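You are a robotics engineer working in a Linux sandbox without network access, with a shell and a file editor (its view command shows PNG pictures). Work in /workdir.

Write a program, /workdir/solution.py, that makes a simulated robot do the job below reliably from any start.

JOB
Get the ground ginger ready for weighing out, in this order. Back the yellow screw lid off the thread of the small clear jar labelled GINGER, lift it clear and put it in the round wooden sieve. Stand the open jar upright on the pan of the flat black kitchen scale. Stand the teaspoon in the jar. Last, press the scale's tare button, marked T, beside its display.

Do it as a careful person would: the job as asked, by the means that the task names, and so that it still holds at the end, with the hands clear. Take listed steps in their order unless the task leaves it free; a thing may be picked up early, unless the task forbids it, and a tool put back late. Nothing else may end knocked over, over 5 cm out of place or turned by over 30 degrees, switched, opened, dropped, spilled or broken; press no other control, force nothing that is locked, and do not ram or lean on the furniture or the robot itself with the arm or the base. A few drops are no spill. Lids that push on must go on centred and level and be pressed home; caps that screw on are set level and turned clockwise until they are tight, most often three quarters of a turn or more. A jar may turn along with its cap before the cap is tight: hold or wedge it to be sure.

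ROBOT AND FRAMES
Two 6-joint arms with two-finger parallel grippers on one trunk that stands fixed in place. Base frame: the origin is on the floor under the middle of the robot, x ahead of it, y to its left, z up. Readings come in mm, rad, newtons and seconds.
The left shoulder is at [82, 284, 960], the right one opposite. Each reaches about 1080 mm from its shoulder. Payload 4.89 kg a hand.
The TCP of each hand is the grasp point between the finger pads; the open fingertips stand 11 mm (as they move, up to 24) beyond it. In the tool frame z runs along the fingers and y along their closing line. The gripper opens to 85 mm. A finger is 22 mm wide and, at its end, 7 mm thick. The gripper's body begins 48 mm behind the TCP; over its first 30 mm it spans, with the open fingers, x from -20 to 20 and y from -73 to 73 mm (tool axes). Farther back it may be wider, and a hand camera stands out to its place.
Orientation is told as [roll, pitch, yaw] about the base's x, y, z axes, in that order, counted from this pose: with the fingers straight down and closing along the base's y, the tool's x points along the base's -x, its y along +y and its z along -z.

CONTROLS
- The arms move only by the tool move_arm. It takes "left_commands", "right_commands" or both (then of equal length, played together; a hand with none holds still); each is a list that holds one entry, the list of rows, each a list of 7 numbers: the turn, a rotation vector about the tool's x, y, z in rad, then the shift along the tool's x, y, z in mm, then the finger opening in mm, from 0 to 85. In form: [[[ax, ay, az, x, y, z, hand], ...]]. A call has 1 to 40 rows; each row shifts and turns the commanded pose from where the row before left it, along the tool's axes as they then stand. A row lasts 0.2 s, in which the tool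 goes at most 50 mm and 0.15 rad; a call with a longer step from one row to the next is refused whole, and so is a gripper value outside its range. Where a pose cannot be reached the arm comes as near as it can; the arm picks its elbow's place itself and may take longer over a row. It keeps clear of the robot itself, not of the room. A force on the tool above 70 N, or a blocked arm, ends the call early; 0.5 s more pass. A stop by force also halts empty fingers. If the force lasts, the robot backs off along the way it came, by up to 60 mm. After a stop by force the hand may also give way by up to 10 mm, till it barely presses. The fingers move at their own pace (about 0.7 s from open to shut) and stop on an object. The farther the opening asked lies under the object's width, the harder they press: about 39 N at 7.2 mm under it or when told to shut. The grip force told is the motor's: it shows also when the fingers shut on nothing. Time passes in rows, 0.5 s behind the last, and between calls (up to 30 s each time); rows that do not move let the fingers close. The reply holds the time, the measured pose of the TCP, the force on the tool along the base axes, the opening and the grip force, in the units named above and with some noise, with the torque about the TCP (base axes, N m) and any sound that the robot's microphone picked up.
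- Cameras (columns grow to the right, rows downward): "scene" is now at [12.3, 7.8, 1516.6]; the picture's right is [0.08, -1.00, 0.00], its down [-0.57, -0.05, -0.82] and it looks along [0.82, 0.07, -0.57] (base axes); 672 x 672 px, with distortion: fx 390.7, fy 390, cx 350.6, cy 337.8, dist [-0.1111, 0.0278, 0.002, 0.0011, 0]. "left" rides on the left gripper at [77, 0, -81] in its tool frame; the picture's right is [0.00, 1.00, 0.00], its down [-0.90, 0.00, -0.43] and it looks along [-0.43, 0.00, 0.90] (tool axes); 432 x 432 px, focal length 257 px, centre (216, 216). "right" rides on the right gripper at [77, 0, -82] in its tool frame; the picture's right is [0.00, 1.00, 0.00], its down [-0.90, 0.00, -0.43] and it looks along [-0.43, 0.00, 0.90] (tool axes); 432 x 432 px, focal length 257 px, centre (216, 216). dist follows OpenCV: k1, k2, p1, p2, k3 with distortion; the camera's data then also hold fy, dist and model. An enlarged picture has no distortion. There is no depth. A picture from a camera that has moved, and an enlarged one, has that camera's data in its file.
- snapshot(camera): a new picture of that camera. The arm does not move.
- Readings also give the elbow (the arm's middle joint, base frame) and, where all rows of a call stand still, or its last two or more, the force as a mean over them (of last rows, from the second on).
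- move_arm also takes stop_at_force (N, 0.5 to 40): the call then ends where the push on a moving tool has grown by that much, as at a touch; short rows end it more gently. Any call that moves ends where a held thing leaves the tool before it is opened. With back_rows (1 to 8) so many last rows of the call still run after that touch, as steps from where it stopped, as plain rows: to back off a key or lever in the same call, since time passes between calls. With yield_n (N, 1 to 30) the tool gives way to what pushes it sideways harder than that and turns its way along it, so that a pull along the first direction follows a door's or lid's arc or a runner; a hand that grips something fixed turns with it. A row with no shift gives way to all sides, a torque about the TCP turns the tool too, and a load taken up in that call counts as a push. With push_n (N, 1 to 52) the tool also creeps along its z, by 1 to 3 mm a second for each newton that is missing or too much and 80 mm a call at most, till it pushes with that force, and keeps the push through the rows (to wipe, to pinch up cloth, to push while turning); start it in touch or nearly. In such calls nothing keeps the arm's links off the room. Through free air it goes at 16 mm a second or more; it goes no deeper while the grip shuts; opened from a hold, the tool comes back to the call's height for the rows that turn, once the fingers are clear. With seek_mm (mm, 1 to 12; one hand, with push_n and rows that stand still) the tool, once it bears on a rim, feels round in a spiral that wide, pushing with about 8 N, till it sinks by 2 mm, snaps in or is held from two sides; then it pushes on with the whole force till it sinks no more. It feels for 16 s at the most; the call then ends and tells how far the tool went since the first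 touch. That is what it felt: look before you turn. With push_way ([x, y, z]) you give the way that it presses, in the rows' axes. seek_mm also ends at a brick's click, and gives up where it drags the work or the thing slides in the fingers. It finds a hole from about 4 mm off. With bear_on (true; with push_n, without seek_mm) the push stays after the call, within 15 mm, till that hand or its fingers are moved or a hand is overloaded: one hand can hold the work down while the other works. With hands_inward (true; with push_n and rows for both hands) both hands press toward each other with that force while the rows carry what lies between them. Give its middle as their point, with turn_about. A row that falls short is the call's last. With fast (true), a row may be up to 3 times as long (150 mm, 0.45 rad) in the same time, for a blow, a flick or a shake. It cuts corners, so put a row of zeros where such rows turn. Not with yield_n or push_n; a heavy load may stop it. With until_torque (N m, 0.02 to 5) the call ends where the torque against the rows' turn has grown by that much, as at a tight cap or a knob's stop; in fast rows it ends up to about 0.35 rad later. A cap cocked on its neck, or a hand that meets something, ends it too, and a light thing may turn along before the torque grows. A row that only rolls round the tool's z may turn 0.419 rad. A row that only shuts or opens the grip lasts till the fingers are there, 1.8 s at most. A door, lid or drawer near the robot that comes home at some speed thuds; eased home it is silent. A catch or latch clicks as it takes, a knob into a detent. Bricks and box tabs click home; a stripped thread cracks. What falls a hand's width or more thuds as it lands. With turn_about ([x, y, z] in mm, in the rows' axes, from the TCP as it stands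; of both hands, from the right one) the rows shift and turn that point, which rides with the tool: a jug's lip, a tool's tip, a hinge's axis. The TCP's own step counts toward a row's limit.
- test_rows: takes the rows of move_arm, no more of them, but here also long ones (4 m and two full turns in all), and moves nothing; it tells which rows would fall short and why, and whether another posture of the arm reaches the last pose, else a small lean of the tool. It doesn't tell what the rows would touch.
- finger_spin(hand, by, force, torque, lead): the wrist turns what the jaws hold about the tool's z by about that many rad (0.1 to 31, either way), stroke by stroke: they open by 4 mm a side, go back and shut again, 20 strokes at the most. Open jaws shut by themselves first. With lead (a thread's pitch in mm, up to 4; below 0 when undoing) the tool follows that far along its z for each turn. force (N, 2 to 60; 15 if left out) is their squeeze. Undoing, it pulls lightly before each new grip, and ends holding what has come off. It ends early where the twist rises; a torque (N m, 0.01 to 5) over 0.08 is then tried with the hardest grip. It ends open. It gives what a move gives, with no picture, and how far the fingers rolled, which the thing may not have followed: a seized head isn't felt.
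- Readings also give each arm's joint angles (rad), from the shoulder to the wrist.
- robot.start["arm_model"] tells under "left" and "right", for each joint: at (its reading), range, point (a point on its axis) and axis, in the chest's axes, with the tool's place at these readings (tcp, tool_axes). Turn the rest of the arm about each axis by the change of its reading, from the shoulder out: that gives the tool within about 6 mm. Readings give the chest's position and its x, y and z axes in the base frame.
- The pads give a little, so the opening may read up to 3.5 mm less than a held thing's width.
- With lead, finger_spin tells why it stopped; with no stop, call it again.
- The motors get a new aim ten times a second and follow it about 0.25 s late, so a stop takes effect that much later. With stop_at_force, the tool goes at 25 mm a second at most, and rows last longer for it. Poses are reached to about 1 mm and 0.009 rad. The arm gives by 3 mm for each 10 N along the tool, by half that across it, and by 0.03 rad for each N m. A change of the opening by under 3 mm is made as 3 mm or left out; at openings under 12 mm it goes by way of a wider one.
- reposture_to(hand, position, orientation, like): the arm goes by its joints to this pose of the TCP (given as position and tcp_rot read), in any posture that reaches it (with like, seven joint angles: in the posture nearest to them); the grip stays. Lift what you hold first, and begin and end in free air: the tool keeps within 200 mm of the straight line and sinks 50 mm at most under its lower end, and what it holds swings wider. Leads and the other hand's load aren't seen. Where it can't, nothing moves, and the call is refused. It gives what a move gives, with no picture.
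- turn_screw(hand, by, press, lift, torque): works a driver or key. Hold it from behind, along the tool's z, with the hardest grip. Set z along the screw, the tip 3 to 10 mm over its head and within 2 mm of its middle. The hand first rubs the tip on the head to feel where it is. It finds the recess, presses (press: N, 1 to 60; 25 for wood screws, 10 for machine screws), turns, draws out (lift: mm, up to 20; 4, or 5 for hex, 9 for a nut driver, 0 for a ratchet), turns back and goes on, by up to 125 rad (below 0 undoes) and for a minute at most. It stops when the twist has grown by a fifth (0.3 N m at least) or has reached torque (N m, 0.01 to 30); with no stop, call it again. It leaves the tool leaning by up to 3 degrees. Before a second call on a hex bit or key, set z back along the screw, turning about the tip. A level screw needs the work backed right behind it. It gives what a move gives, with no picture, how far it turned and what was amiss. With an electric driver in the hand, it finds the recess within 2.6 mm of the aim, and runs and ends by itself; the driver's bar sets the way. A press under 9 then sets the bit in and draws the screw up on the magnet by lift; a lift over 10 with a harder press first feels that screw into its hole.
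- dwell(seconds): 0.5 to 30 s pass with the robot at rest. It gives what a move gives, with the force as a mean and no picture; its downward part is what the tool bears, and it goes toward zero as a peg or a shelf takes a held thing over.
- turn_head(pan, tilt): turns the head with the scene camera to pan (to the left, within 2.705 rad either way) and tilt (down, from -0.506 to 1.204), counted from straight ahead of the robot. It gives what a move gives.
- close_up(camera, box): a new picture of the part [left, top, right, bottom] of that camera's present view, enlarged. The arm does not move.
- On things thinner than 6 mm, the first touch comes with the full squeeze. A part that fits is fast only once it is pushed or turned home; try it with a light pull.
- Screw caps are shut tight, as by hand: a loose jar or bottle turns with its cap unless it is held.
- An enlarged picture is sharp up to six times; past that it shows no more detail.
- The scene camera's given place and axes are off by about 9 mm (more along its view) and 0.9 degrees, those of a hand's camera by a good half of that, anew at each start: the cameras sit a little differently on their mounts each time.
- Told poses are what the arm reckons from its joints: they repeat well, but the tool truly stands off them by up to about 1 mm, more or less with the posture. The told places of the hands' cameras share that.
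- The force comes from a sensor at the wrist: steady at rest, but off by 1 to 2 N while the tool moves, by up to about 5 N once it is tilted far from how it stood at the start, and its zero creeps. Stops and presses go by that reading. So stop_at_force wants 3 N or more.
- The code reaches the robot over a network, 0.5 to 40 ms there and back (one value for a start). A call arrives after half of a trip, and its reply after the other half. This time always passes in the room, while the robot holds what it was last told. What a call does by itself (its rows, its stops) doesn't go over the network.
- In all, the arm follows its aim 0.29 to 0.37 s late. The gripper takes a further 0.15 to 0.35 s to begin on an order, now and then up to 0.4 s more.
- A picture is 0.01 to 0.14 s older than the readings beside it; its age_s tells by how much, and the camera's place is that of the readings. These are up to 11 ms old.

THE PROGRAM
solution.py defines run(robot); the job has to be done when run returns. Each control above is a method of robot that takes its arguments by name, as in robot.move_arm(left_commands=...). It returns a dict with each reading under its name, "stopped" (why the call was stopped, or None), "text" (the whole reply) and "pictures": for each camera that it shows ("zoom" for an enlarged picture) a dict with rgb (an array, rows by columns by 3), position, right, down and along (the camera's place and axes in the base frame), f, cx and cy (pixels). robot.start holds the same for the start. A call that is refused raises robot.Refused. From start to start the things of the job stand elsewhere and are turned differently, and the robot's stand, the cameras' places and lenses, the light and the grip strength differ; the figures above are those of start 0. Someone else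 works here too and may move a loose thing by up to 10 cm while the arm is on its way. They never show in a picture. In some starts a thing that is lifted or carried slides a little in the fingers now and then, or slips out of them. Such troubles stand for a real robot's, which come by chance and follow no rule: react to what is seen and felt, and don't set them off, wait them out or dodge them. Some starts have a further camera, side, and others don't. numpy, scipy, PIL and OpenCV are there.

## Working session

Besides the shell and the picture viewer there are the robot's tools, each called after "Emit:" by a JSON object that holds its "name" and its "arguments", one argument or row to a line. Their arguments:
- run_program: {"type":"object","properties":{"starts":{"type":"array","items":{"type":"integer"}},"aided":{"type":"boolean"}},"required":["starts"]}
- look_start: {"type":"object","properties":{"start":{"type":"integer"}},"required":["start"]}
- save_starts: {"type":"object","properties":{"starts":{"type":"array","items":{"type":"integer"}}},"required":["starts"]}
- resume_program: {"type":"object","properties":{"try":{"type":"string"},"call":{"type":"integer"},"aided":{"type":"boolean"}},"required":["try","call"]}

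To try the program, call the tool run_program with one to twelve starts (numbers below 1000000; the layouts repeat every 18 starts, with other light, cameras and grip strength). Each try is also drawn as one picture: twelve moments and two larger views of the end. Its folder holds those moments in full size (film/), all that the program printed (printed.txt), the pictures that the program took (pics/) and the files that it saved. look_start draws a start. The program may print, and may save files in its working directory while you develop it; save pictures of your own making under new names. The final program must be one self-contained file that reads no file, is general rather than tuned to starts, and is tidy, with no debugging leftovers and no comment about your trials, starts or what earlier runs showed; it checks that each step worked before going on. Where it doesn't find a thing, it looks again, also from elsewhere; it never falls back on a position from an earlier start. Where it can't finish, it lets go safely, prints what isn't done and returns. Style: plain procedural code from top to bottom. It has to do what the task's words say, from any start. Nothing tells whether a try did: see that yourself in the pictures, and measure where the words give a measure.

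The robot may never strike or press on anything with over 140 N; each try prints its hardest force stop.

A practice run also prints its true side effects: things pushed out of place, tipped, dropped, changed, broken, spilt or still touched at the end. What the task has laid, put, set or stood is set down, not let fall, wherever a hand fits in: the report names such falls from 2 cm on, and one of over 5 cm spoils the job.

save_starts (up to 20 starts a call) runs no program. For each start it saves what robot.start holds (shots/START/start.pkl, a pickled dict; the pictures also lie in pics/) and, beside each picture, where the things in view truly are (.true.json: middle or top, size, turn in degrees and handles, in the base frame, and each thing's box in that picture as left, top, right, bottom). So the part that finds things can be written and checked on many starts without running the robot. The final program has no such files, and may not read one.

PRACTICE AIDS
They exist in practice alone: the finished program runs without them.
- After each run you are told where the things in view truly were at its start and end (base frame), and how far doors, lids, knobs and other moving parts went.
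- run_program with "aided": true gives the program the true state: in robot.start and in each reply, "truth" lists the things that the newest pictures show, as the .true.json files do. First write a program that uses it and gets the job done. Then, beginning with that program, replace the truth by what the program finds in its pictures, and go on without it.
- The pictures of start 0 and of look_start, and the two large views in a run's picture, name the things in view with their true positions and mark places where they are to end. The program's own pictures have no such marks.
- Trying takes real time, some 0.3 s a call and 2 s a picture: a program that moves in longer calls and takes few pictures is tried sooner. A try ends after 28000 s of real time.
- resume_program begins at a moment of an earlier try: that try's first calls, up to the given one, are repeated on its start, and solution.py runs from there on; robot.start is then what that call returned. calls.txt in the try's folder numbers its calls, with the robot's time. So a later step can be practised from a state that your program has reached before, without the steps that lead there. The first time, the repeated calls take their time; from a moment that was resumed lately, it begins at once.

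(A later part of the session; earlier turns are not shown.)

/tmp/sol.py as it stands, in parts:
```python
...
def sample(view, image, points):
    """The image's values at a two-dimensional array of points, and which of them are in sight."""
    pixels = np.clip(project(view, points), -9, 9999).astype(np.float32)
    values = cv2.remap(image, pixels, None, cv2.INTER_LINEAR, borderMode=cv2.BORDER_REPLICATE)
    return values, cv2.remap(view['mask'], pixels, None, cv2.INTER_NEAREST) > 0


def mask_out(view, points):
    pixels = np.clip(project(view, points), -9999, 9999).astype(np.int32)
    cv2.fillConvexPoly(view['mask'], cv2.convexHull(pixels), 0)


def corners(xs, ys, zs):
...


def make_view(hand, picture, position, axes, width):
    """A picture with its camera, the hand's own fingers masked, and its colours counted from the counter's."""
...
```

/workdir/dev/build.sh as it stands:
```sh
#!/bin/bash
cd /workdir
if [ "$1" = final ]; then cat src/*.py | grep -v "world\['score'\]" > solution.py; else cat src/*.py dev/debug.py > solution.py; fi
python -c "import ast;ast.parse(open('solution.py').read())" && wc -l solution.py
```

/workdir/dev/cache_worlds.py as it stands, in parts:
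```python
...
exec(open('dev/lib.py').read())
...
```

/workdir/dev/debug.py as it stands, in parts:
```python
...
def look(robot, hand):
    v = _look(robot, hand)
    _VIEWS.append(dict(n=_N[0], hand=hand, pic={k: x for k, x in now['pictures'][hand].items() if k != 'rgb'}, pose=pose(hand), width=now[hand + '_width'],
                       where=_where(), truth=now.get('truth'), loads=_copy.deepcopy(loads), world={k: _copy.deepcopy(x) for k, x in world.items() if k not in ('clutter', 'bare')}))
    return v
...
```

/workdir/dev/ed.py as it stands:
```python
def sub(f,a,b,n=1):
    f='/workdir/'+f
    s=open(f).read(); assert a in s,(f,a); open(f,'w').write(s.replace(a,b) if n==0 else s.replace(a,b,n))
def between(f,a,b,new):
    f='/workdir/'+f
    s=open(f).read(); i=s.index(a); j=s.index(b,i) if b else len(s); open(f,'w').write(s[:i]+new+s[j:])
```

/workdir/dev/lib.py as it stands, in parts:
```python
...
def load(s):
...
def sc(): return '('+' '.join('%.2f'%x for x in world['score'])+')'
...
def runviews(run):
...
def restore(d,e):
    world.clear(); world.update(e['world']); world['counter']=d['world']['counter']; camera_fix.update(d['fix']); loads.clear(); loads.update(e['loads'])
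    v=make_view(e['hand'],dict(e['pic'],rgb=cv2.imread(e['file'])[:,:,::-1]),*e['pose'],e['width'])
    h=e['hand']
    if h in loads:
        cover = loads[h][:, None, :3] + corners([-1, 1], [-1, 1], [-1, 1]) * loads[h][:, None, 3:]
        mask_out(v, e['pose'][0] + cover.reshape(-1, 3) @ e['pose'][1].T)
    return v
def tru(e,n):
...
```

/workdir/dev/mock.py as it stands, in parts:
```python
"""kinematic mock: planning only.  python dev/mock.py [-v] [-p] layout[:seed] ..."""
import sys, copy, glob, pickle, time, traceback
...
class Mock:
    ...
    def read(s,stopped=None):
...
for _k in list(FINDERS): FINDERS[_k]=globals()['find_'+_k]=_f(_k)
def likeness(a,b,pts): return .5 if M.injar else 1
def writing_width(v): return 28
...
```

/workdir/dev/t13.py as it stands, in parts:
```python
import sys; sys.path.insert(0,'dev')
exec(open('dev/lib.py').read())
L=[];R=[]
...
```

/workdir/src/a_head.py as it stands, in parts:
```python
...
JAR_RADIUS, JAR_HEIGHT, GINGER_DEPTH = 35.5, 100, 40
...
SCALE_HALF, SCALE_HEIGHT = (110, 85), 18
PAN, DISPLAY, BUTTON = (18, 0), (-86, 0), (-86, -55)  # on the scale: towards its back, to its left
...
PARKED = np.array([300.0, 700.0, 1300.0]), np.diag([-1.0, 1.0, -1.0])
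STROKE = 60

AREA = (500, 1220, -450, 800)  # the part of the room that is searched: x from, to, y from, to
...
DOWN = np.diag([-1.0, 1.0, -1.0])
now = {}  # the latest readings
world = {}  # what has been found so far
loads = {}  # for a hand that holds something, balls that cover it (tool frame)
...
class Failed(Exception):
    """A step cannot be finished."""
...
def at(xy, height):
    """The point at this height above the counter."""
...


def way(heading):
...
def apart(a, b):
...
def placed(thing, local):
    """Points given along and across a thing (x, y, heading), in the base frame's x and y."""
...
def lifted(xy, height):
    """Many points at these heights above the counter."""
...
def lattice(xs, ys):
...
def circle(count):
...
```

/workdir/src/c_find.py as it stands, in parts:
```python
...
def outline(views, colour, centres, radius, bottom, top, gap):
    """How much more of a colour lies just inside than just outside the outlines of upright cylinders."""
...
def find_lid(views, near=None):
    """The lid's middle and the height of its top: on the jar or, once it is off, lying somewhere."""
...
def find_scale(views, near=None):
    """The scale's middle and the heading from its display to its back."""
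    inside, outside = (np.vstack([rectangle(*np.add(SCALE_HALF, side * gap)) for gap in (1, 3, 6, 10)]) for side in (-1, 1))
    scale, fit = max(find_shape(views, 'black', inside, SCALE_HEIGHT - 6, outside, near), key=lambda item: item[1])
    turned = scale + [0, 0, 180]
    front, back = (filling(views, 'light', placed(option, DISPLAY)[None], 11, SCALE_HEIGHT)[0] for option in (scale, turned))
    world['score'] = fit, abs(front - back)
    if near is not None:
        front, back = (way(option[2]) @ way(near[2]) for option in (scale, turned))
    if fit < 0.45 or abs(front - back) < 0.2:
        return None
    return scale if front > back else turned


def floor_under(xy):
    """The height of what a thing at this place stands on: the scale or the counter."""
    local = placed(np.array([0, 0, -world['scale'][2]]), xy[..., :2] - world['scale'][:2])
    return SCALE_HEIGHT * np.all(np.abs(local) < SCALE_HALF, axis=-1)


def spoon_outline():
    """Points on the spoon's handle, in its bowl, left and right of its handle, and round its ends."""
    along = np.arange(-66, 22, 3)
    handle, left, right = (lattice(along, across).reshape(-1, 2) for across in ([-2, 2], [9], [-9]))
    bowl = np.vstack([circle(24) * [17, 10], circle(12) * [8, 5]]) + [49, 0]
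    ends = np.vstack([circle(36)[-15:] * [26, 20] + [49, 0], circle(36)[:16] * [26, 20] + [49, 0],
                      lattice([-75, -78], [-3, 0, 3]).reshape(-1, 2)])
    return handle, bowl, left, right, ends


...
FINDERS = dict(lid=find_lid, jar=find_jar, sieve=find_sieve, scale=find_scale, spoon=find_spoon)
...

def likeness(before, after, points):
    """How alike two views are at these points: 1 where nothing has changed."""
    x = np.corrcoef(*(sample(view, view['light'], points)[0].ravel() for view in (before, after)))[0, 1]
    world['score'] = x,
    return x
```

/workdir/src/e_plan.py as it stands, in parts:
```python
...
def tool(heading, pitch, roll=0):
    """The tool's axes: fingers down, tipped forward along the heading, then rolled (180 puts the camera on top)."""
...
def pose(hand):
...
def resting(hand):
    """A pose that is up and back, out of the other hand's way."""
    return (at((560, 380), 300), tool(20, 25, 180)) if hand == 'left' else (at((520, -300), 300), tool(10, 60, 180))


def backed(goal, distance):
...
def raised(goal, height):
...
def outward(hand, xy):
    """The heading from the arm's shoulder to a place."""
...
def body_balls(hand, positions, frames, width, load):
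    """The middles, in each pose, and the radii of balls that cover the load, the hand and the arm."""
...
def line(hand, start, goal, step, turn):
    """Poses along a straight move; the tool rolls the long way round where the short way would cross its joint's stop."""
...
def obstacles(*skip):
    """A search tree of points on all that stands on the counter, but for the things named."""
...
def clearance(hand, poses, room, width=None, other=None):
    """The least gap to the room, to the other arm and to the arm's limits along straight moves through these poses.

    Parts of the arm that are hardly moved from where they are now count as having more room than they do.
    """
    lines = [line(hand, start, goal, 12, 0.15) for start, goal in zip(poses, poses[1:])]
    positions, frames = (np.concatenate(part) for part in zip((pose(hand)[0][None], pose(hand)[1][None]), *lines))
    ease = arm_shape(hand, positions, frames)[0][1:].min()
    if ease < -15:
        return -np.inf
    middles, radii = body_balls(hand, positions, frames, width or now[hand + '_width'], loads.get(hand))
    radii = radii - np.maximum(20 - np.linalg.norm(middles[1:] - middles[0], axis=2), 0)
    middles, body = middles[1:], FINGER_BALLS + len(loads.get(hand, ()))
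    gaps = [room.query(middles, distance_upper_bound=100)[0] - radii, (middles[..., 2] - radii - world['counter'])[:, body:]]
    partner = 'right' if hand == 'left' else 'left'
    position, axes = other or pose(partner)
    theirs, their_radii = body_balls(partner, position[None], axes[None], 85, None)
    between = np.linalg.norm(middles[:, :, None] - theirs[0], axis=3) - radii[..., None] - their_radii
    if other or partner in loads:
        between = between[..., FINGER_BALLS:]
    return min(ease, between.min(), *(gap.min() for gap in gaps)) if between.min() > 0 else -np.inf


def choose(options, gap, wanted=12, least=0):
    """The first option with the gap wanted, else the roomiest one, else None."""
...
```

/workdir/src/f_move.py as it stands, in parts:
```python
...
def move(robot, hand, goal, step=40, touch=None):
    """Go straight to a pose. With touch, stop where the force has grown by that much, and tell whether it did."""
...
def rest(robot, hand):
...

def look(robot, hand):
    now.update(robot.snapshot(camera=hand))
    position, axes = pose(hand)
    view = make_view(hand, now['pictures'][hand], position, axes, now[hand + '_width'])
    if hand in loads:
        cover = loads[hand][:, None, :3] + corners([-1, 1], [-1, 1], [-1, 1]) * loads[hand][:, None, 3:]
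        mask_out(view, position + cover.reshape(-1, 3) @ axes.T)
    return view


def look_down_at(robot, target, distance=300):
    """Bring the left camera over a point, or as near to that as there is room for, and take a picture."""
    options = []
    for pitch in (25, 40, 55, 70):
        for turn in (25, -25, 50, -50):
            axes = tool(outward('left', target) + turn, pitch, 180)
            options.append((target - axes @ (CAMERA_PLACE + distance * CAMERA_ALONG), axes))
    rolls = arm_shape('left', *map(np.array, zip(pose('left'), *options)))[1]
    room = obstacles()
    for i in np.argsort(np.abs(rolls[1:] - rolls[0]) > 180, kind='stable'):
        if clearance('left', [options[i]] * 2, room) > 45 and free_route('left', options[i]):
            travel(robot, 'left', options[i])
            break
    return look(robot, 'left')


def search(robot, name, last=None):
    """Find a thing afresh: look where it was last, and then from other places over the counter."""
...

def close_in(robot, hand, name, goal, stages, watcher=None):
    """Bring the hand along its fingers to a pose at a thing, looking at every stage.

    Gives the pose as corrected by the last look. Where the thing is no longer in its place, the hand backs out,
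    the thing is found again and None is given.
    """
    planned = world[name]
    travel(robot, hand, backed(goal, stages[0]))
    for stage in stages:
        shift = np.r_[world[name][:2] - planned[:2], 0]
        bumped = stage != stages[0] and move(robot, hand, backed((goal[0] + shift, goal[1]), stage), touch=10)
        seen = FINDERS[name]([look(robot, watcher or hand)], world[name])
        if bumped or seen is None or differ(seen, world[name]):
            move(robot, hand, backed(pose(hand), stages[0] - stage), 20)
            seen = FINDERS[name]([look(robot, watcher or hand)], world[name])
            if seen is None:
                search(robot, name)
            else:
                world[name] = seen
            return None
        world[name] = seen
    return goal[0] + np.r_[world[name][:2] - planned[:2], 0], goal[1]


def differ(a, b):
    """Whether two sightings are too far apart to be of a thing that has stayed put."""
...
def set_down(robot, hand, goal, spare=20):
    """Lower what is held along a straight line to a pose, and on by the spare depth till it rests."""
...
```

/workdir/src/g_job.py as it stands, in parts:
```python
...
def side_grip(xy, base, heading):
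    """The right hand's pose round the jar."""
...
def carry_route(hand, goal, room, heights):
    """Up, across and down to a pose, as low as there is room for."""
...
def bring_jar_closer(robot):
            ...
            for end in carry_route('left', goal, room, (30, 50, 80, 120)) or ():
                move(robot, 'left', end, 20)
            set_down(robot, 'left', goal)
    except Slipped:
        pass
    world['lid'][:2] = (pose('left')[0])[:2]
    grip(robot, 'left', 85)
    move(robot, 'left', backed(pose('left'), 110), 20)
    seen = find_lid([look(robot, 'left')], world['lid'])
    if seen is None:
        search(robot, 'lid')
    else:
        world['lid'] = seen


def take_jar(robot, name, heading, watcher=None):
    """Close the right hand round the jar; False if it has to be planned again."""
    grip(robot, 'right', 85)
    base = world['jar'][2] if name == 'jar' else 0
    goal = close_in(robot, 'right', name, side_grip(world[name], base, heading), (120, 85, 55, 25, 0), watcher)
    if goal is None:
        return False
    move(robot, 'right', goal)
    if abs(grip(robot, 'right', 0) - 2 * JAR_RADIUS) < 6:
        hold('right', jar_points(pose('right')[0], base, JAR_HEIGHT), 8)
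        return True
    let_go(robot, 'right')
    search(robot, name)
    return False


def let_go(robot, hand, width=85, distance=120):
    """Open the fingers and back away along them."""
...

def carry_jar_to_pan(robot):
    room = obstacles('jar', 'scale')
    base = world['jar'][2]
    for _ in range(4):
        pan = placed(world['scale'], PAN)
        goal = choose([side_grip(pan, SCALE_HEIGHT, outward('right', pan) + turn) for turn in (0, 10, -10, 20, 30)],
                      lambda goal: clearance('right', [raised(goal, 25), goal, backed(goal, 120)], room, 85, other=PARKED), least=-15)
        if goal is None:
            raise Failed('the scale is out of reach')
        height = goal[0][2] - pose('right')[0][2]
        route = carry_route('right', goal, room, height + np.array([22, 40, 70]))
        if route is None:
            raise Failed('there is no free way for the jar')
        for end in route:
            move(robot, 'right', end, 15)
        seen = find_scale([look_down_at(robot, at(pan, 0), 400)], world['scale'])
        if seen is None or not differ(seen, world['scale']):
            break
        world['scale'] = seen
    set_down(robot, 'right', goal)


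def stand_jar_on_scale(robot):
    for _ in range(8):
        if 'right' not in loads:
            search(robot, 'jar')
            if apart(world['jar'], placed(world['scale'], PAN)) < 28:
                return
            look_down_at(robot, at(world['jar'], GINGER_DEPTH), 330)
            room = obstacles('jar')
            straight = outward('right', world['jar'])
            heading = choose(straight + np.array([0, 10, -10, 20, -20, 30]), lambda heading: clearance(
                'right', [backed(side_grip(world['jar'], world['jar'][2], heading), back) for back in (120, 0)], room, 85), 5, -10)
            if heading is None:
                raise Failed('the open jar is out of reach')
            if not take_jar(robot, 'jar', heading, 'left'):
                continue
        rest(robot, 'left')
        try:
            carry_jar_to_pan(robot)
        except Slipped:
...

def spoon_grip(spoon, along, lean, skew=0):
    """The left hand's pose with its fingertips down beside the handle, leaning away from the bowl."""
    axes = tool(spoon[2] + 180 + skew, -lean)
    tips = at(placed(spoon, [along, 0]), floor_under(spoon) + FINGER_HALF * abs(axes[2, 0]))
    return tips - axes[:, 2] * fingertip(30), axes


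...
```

View /workdir/dev/t.png

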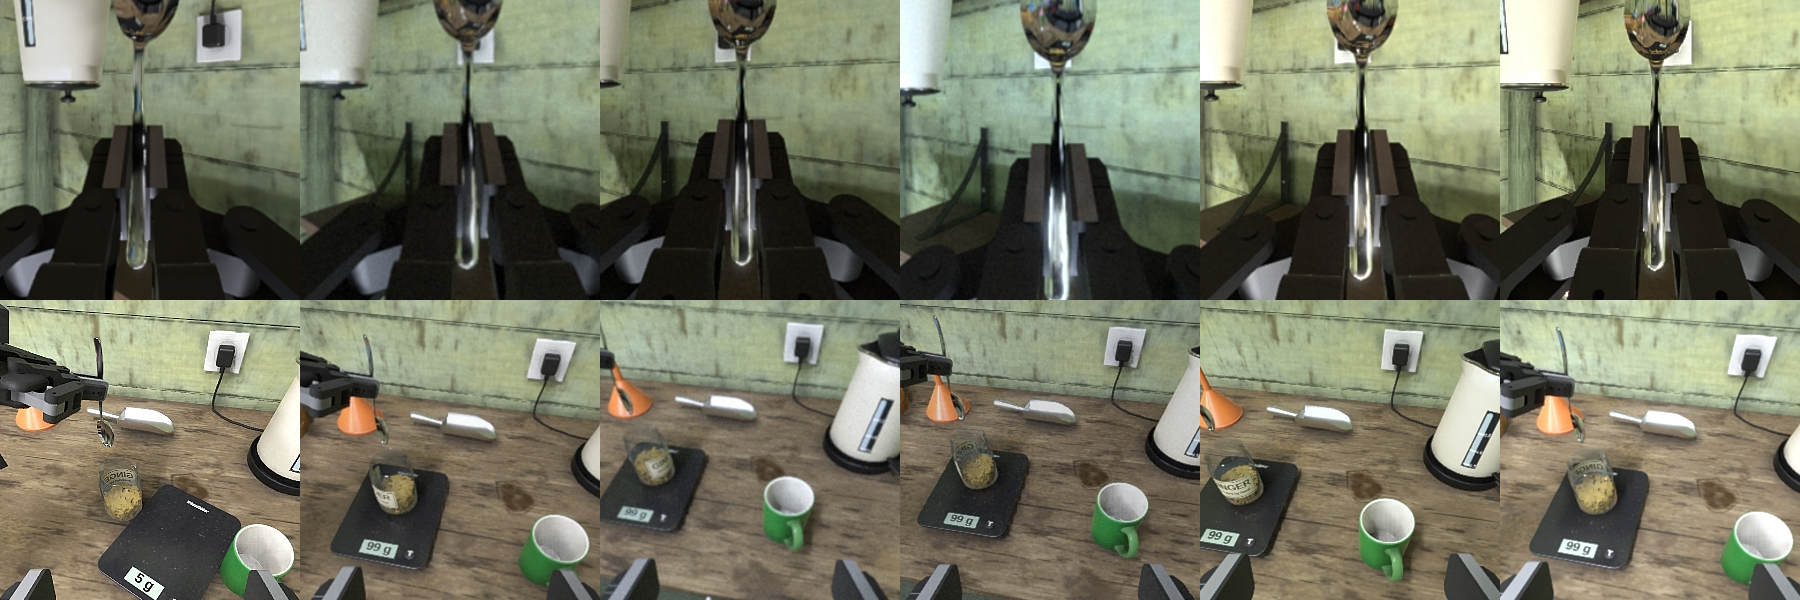

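```bash
cd /workdir; python - <<'E'
import sys; sys.path.insert(0,'dev')
from ed import *
between('src/f_move.py','def look(','def look_down_at(','''def look(robot, hand):
    """A view from a hand's camera, with what the hand holds and the other arm masked."""
    now.update(robot.snapshot(camera=hand))
    position, axes = pose(hand)
    view = make_view(hand, now['pictures'][hand], position, axes, now[hand + '_width'])
    mask_robot(view, hand)
    return view


def mask_robot(view, hand):
    position, axes = pose(hand)
    if hand in loads:
        cover = loads[hand][:, None, :3] + corners([-1, 1], [-1, 1], [-1, 1]) * loads[hand][:, None, 3:]
        mask_out(view, position + cover.reshape(-1, 3) @ axes.T)
    position, axes = pose(OTHER[hand])
    (middles,), radii = body_balls(OTHER[hand], position[None], axes[None], now[OTHER[hand] + '_width'], None)
    for middle, radius in zip(middles, radii + 4):
        if (middle - view['place']) @ view['axes'][:, 2] > 2 * radius:
            mask_out(view, middle + radius * circle(12) @ view['axes'][:, :2].T)


''')
sub('src/a_head.py',"STROKE = 60\n","OTHER = dict(left='right', right='left')\nSTROKE = 60\n")
sub('src/e_plan.py',"""    partner = 'right' if hand == 'left' else 'left'
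""","""    partner = OTHER[hand]
""")
sub('src/f_move.py','def close_in(','''def find_again(robot, name, view):
    """Find a thing in a view, near where it was, or else search for it."""
    seen = FINDERS[name]([view], world[name])
    if seen is None:
        search(robot, name)
    else:
        world[name] = seen


def close_in(''')
between('src/f_move.py',"            seen = FINDERS[name]([look(robot, watcher or hand)], world[name])\n            if seen is None:","            return None","            find_again(robot, name, look(robot, watcher or hand))\n")
between('src/g_job.py',"    seen = find_lid([look(robot, 'left')], world['lid'])","\n\ndef take_jar","    find_again(robot, 'lid', look(robot, 'left'))\n")
between('src/c_find.py',"def floor_under","def spoon_outline",'''def off_scale(xy):
    """How far places lie outside the scale's outline."""
    local = placed(np.array([0, 0, -world['scale'][2]]), xy[..., :2] - world['scale'][:2])
    return np.linalg.norm(np.maximum(np.abs(local) - SCALE_HALF, 0), axis=-1)


def floor_under(xy):
    """The height of what a thing at this place stands on: the scale or the counter."""
    return SCALE_HEIGHT * (off_scale(xy) == 0)


''')
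sub('src/c_find.py',"""    if near is not None:
        front, back = (way(option[2]) @ way(near[2]) for""","""    if 'scale' in world:
        front, back = (way(option[2]) @ way(world['scale'][2]) for""")
between('src/c_find.py',"def likeness",None,'''def likeness(before, after, points):
    """How alike two pictures are where the first one shows these points: 1 if nothing has changed."""
    return np.corrcoef(*(sample(before, view['light'], points)[0].ravel() for view in (before, after)))[0, 1]

''')
between('src/g_job.py',"def carry_jar_to_pan","def spoon_grip(",'''def carry_jar_to_pan(robot):
    """Carry the held jar to the pan and set it down. If it slides in the fingers before it is over the scale, put it back."""
    start, before, room = pose('right'), look(robot, 'right'), obstacles('jar', 'scale')
    ginger = lifted(world['jar'][:2] + lattice(*[np.arange(-22, 23)] * 2), world['jar'][2] + GINGER_DEPTH)
    for _ in range(4):
        scale = world['scale']
        pan = placed(scale, PAN)
        goal = choose([side_grip(pan, SCALE_HEIGHT, outward('right', pan) + turn) for turn in (0, 10, -10, 20, 30)],
                      lambda goal: clearance('right', [raised(goal, 25), goal, backed(goal, 120)], room, 85, PARKED), least=-15)
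        route = goal and carry_route('right', goal, room, goal[0][2] - pose('right')[0][2] + np.array([22, 40, 70]))
        if route is None:
            raise Failed('there is no free way for the jar to the scale')
        beside_scale = [end for end in zip(*line('right', *route, 5, 1)) if off_scale(end[0]) > JAR_RADIUS + 12]
        for end in route[:1] + beside_scale[-1:]:
            move(robot, 'right', end, 15)
            if likeness(before, look(robot, 'right'), ginger) < 0.5:
                move(robot, 'right', (np.r_[start[0][:2], end[0][2]], start[1]), 15)
                set_down(robot, 'right', start)
                return
        move(robot, 'right', route[1], 15)
        find_again(robot, 'scale', look_down_at(robot, at(pan, 0), 400))
        if not differ(scale, world['scale']):
            break
    set_down(robot, 'right', goal)


def stand_jar_on_scale(robot):
    for _ in range(8):
        if 'right' not in loads:
            view = look_down_at(robot, at(world['jar'], GINGER_DEPTH), 320)
            find_again(robot, 'scale', view)
            find_again(robot, 'jar', view)
            if apart(world['jar'], placed(world['scale'], PAN)) < 25:
                return
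            look_down_at(robot, at(world['jar'], GINGER_DEPTH), 330)
            room = obstacles('jar')
            straight = outward('right', world['jar'])
            heading = choose(straight + np.array([0, 10, -10, 20, -20, 30]), lambda heading: clearance(
                'right', [backed(side_grip(world['jar'], world['jar'][2], heading), back) for back in (120, 0)], room, 85), 5, -10)
            if heading is None:
                raise Failed('the open jar is out of reach')
            if not take_jar(robot, 'jar', heading, 'left'):
                continue
        rest(robot, 'left')
        try:
            carry_jar_to_pan(robot)
        except Slipped:
            pass
        world['jar'] = np.r_[pose('right')[0][:2], floor_under(pose('right')[0])]
        let_go(robot, 'right')
        rest(robot, 'right')
    raise Failed('the jar does not get onto the pan')


''')
sub('dev/debug.py',"pose=pose(hand),","pose=pose(hand), now={k: x for k, x in now.items() if k.endswith(('_position', '_tcp_rot', '_width'))},")
between('dev/lib.py',"    h=e['hand']","    return v","""    if 'now' in e: now.update(e['now']); mask_robot(v,e['hand'])
""")
E
cat > dev/t14.py <<'E'
import sys,re; sys.path.insert(0,'dev')
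exec(open('dev/lib.py').read())
ims=[]
for s in (8,23,25,30,33,34,35):
    d=runviews(f'015_start{s}')
    for e in d['views']:
        if 'carry_jar' in e['where']:
            v=restore(d,e); a=find_scale([v],world['scale']),sc()
            ln=[l for l in open(f'runs/015_start{s}/debug.txt') if ' R ' in l and int(l.split()[0])<e['n']][-1]
            p=np.array(list(map(float,re.search(r'\[(.*?)\]',ln).group(1).split())))
            for h,(pp,R),w in (('left',e['pose'],80),('right',(p,tool(outward('right',p),72,180)),69)):
                now[h+'_position']=pp; now[h+'_tcp_rot']=Rotation.from_matrix(R@DOWN).as_euler('xyz'); now[h+'_width']=w
            mask_robot(v,'left'); print(s,*a,find_scale([v],world['scale']),sc(),tru(e,'scale')['centre'])
            im=v['rgb'][:,:,::-1].copy(); im[v['mask']==0]=im[v['mask']==0]//2+(0,0,60); ims.append(cv2.resize(im,(300,300)))
cv2.imwrite('dev/t.png',np.vstack([np.hstack(ims[:4]),np.hstack(ims[4:8])]))
d=pickle.load(open('runs/016_start8/views.pkl','rb')); fs=sorted(glob.glob('runs/016_start8/pics/*right.png'))[-8:]
V=[restore(d,dict(e,file=f)) for e,f in zip(d['views'],fs)]
g=lifted(np.array([747,231])+lattice(*[np.arange(-22,23)]*2),40)
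print([round(likeness(V[0],v,g),2) for v in V],[round(likeness(V[1],v,g),2) for v in V])
E
python dev/t14.py
```

```text
8 [ 736.6 -205.7  346.8] (0.55 0.63) [ 736.8 -206.5  347.9] (0.72 0.44) [736.0, -205.0, 909.0]
8 None (0.42 0.09) None (0.22 0.37) [703.0, -306.0, 909.0]
23 [ 749.4 -151.2  359.9] (0.65 0.40) [ 749.5 -151.4  359.9] (0.70 0.52) [750.0, -150.0, 909.0]
25 [799.  -49.6 360.5] (0.58 0.47) [799.4 -49.7 360.1] (0.60 0.51) [800.0, -50.0, 909.0]
30 [ 799.5 -100.1  360.1] (0.60 0.20) [ 798.9 -100.4  359.9] (0.68 0.26) [800.0, -100.0, 909.0]
33 [747.6 -50.2  -0. ] (0.53 0.57) [748.3 -50.2  -0. ] (0.55 0.50) [750.0, -50.0, 909.0]
34 [ 748.5 -151.7   -0. ] (0.62 0.74) [ 748.5 -152.1  359.8] (0.68 0.80) [750.0, -150.0, 909.0]
35 [749.7 -99.4   0.1] (0.56 0.53) [ 750.3 -100.1   -0.5] (0.58 0.59) [750.0, -100.0, 909.0]
[np.float64(1.0), np.float64(0.22), np.float64(0.22), np.float64(0.22), np.float64(0.39), np.float64(0.32), np.float64(0.19), np.float64(0.2)] [np.float64(0.1), np.float64(1.0), np.float64(0.99), np.float64(0.99), np.float64(-0.02), np.float64(-0.02), np.float64(0.02), np.float64(0.02)]
```

View /workdir/dev/t.png

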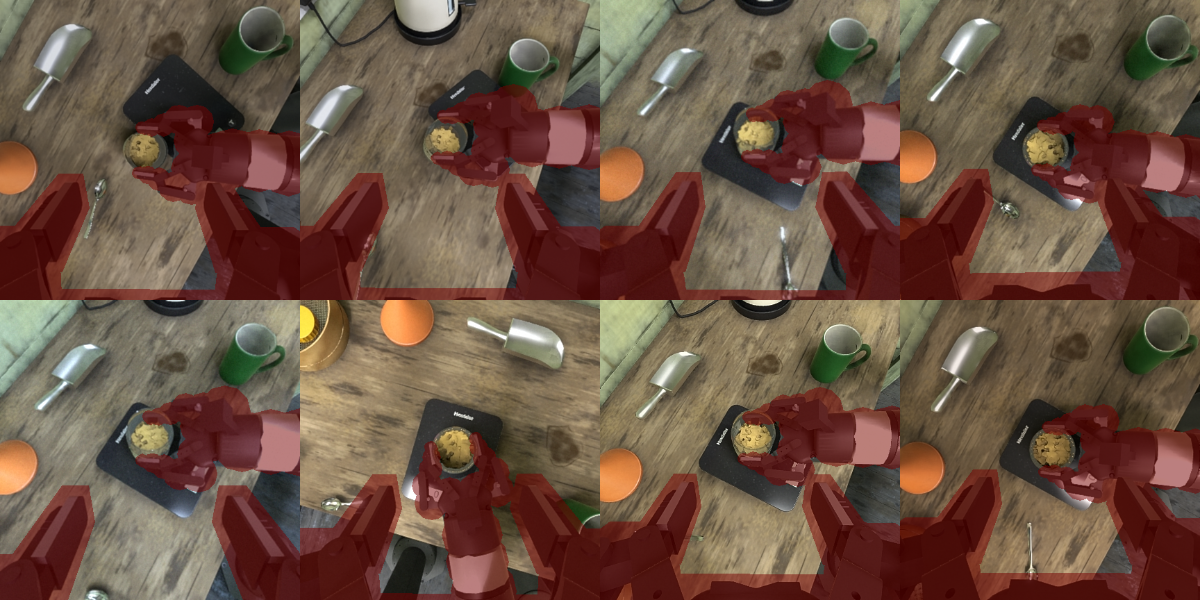

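```bash
cd /workdir; python - <<'E'
import sys; sys.path.insert(0,'dev')
from ed import *
sub('src/e_plan.py',"(at((520, -300), 300), tool(10, 60, 180))","(at((520, -290), 300), tool(30, 66, 180))")
s=open('dev/mock.py').read()
s=s.replace("def likeness(a,b,pts): return .5 if M.injar else 1","def likeness(a,b,pts): return .3 if M.injar else 1")
open('dev/mock.py','w').write(s)
E
export OMP_NUM_THREADS=1 OPENBLAS_NUM_THREADS=1; python dev/cache_worlds.py; python dev/mock.py | grep -E "Not|hard|arms|Trace|Error"; python dev/mock.py -p :1 :2 :3 :4 | grep -E "Not|hard|arms|Trace|Error"; dev/build.sh
```

```text
[0, 1, 2, 3, 4, 5, 6, 7, 8, 9, 10, 11, 12, 13, 14, 15, 16, 17]
1273 solution.py
```

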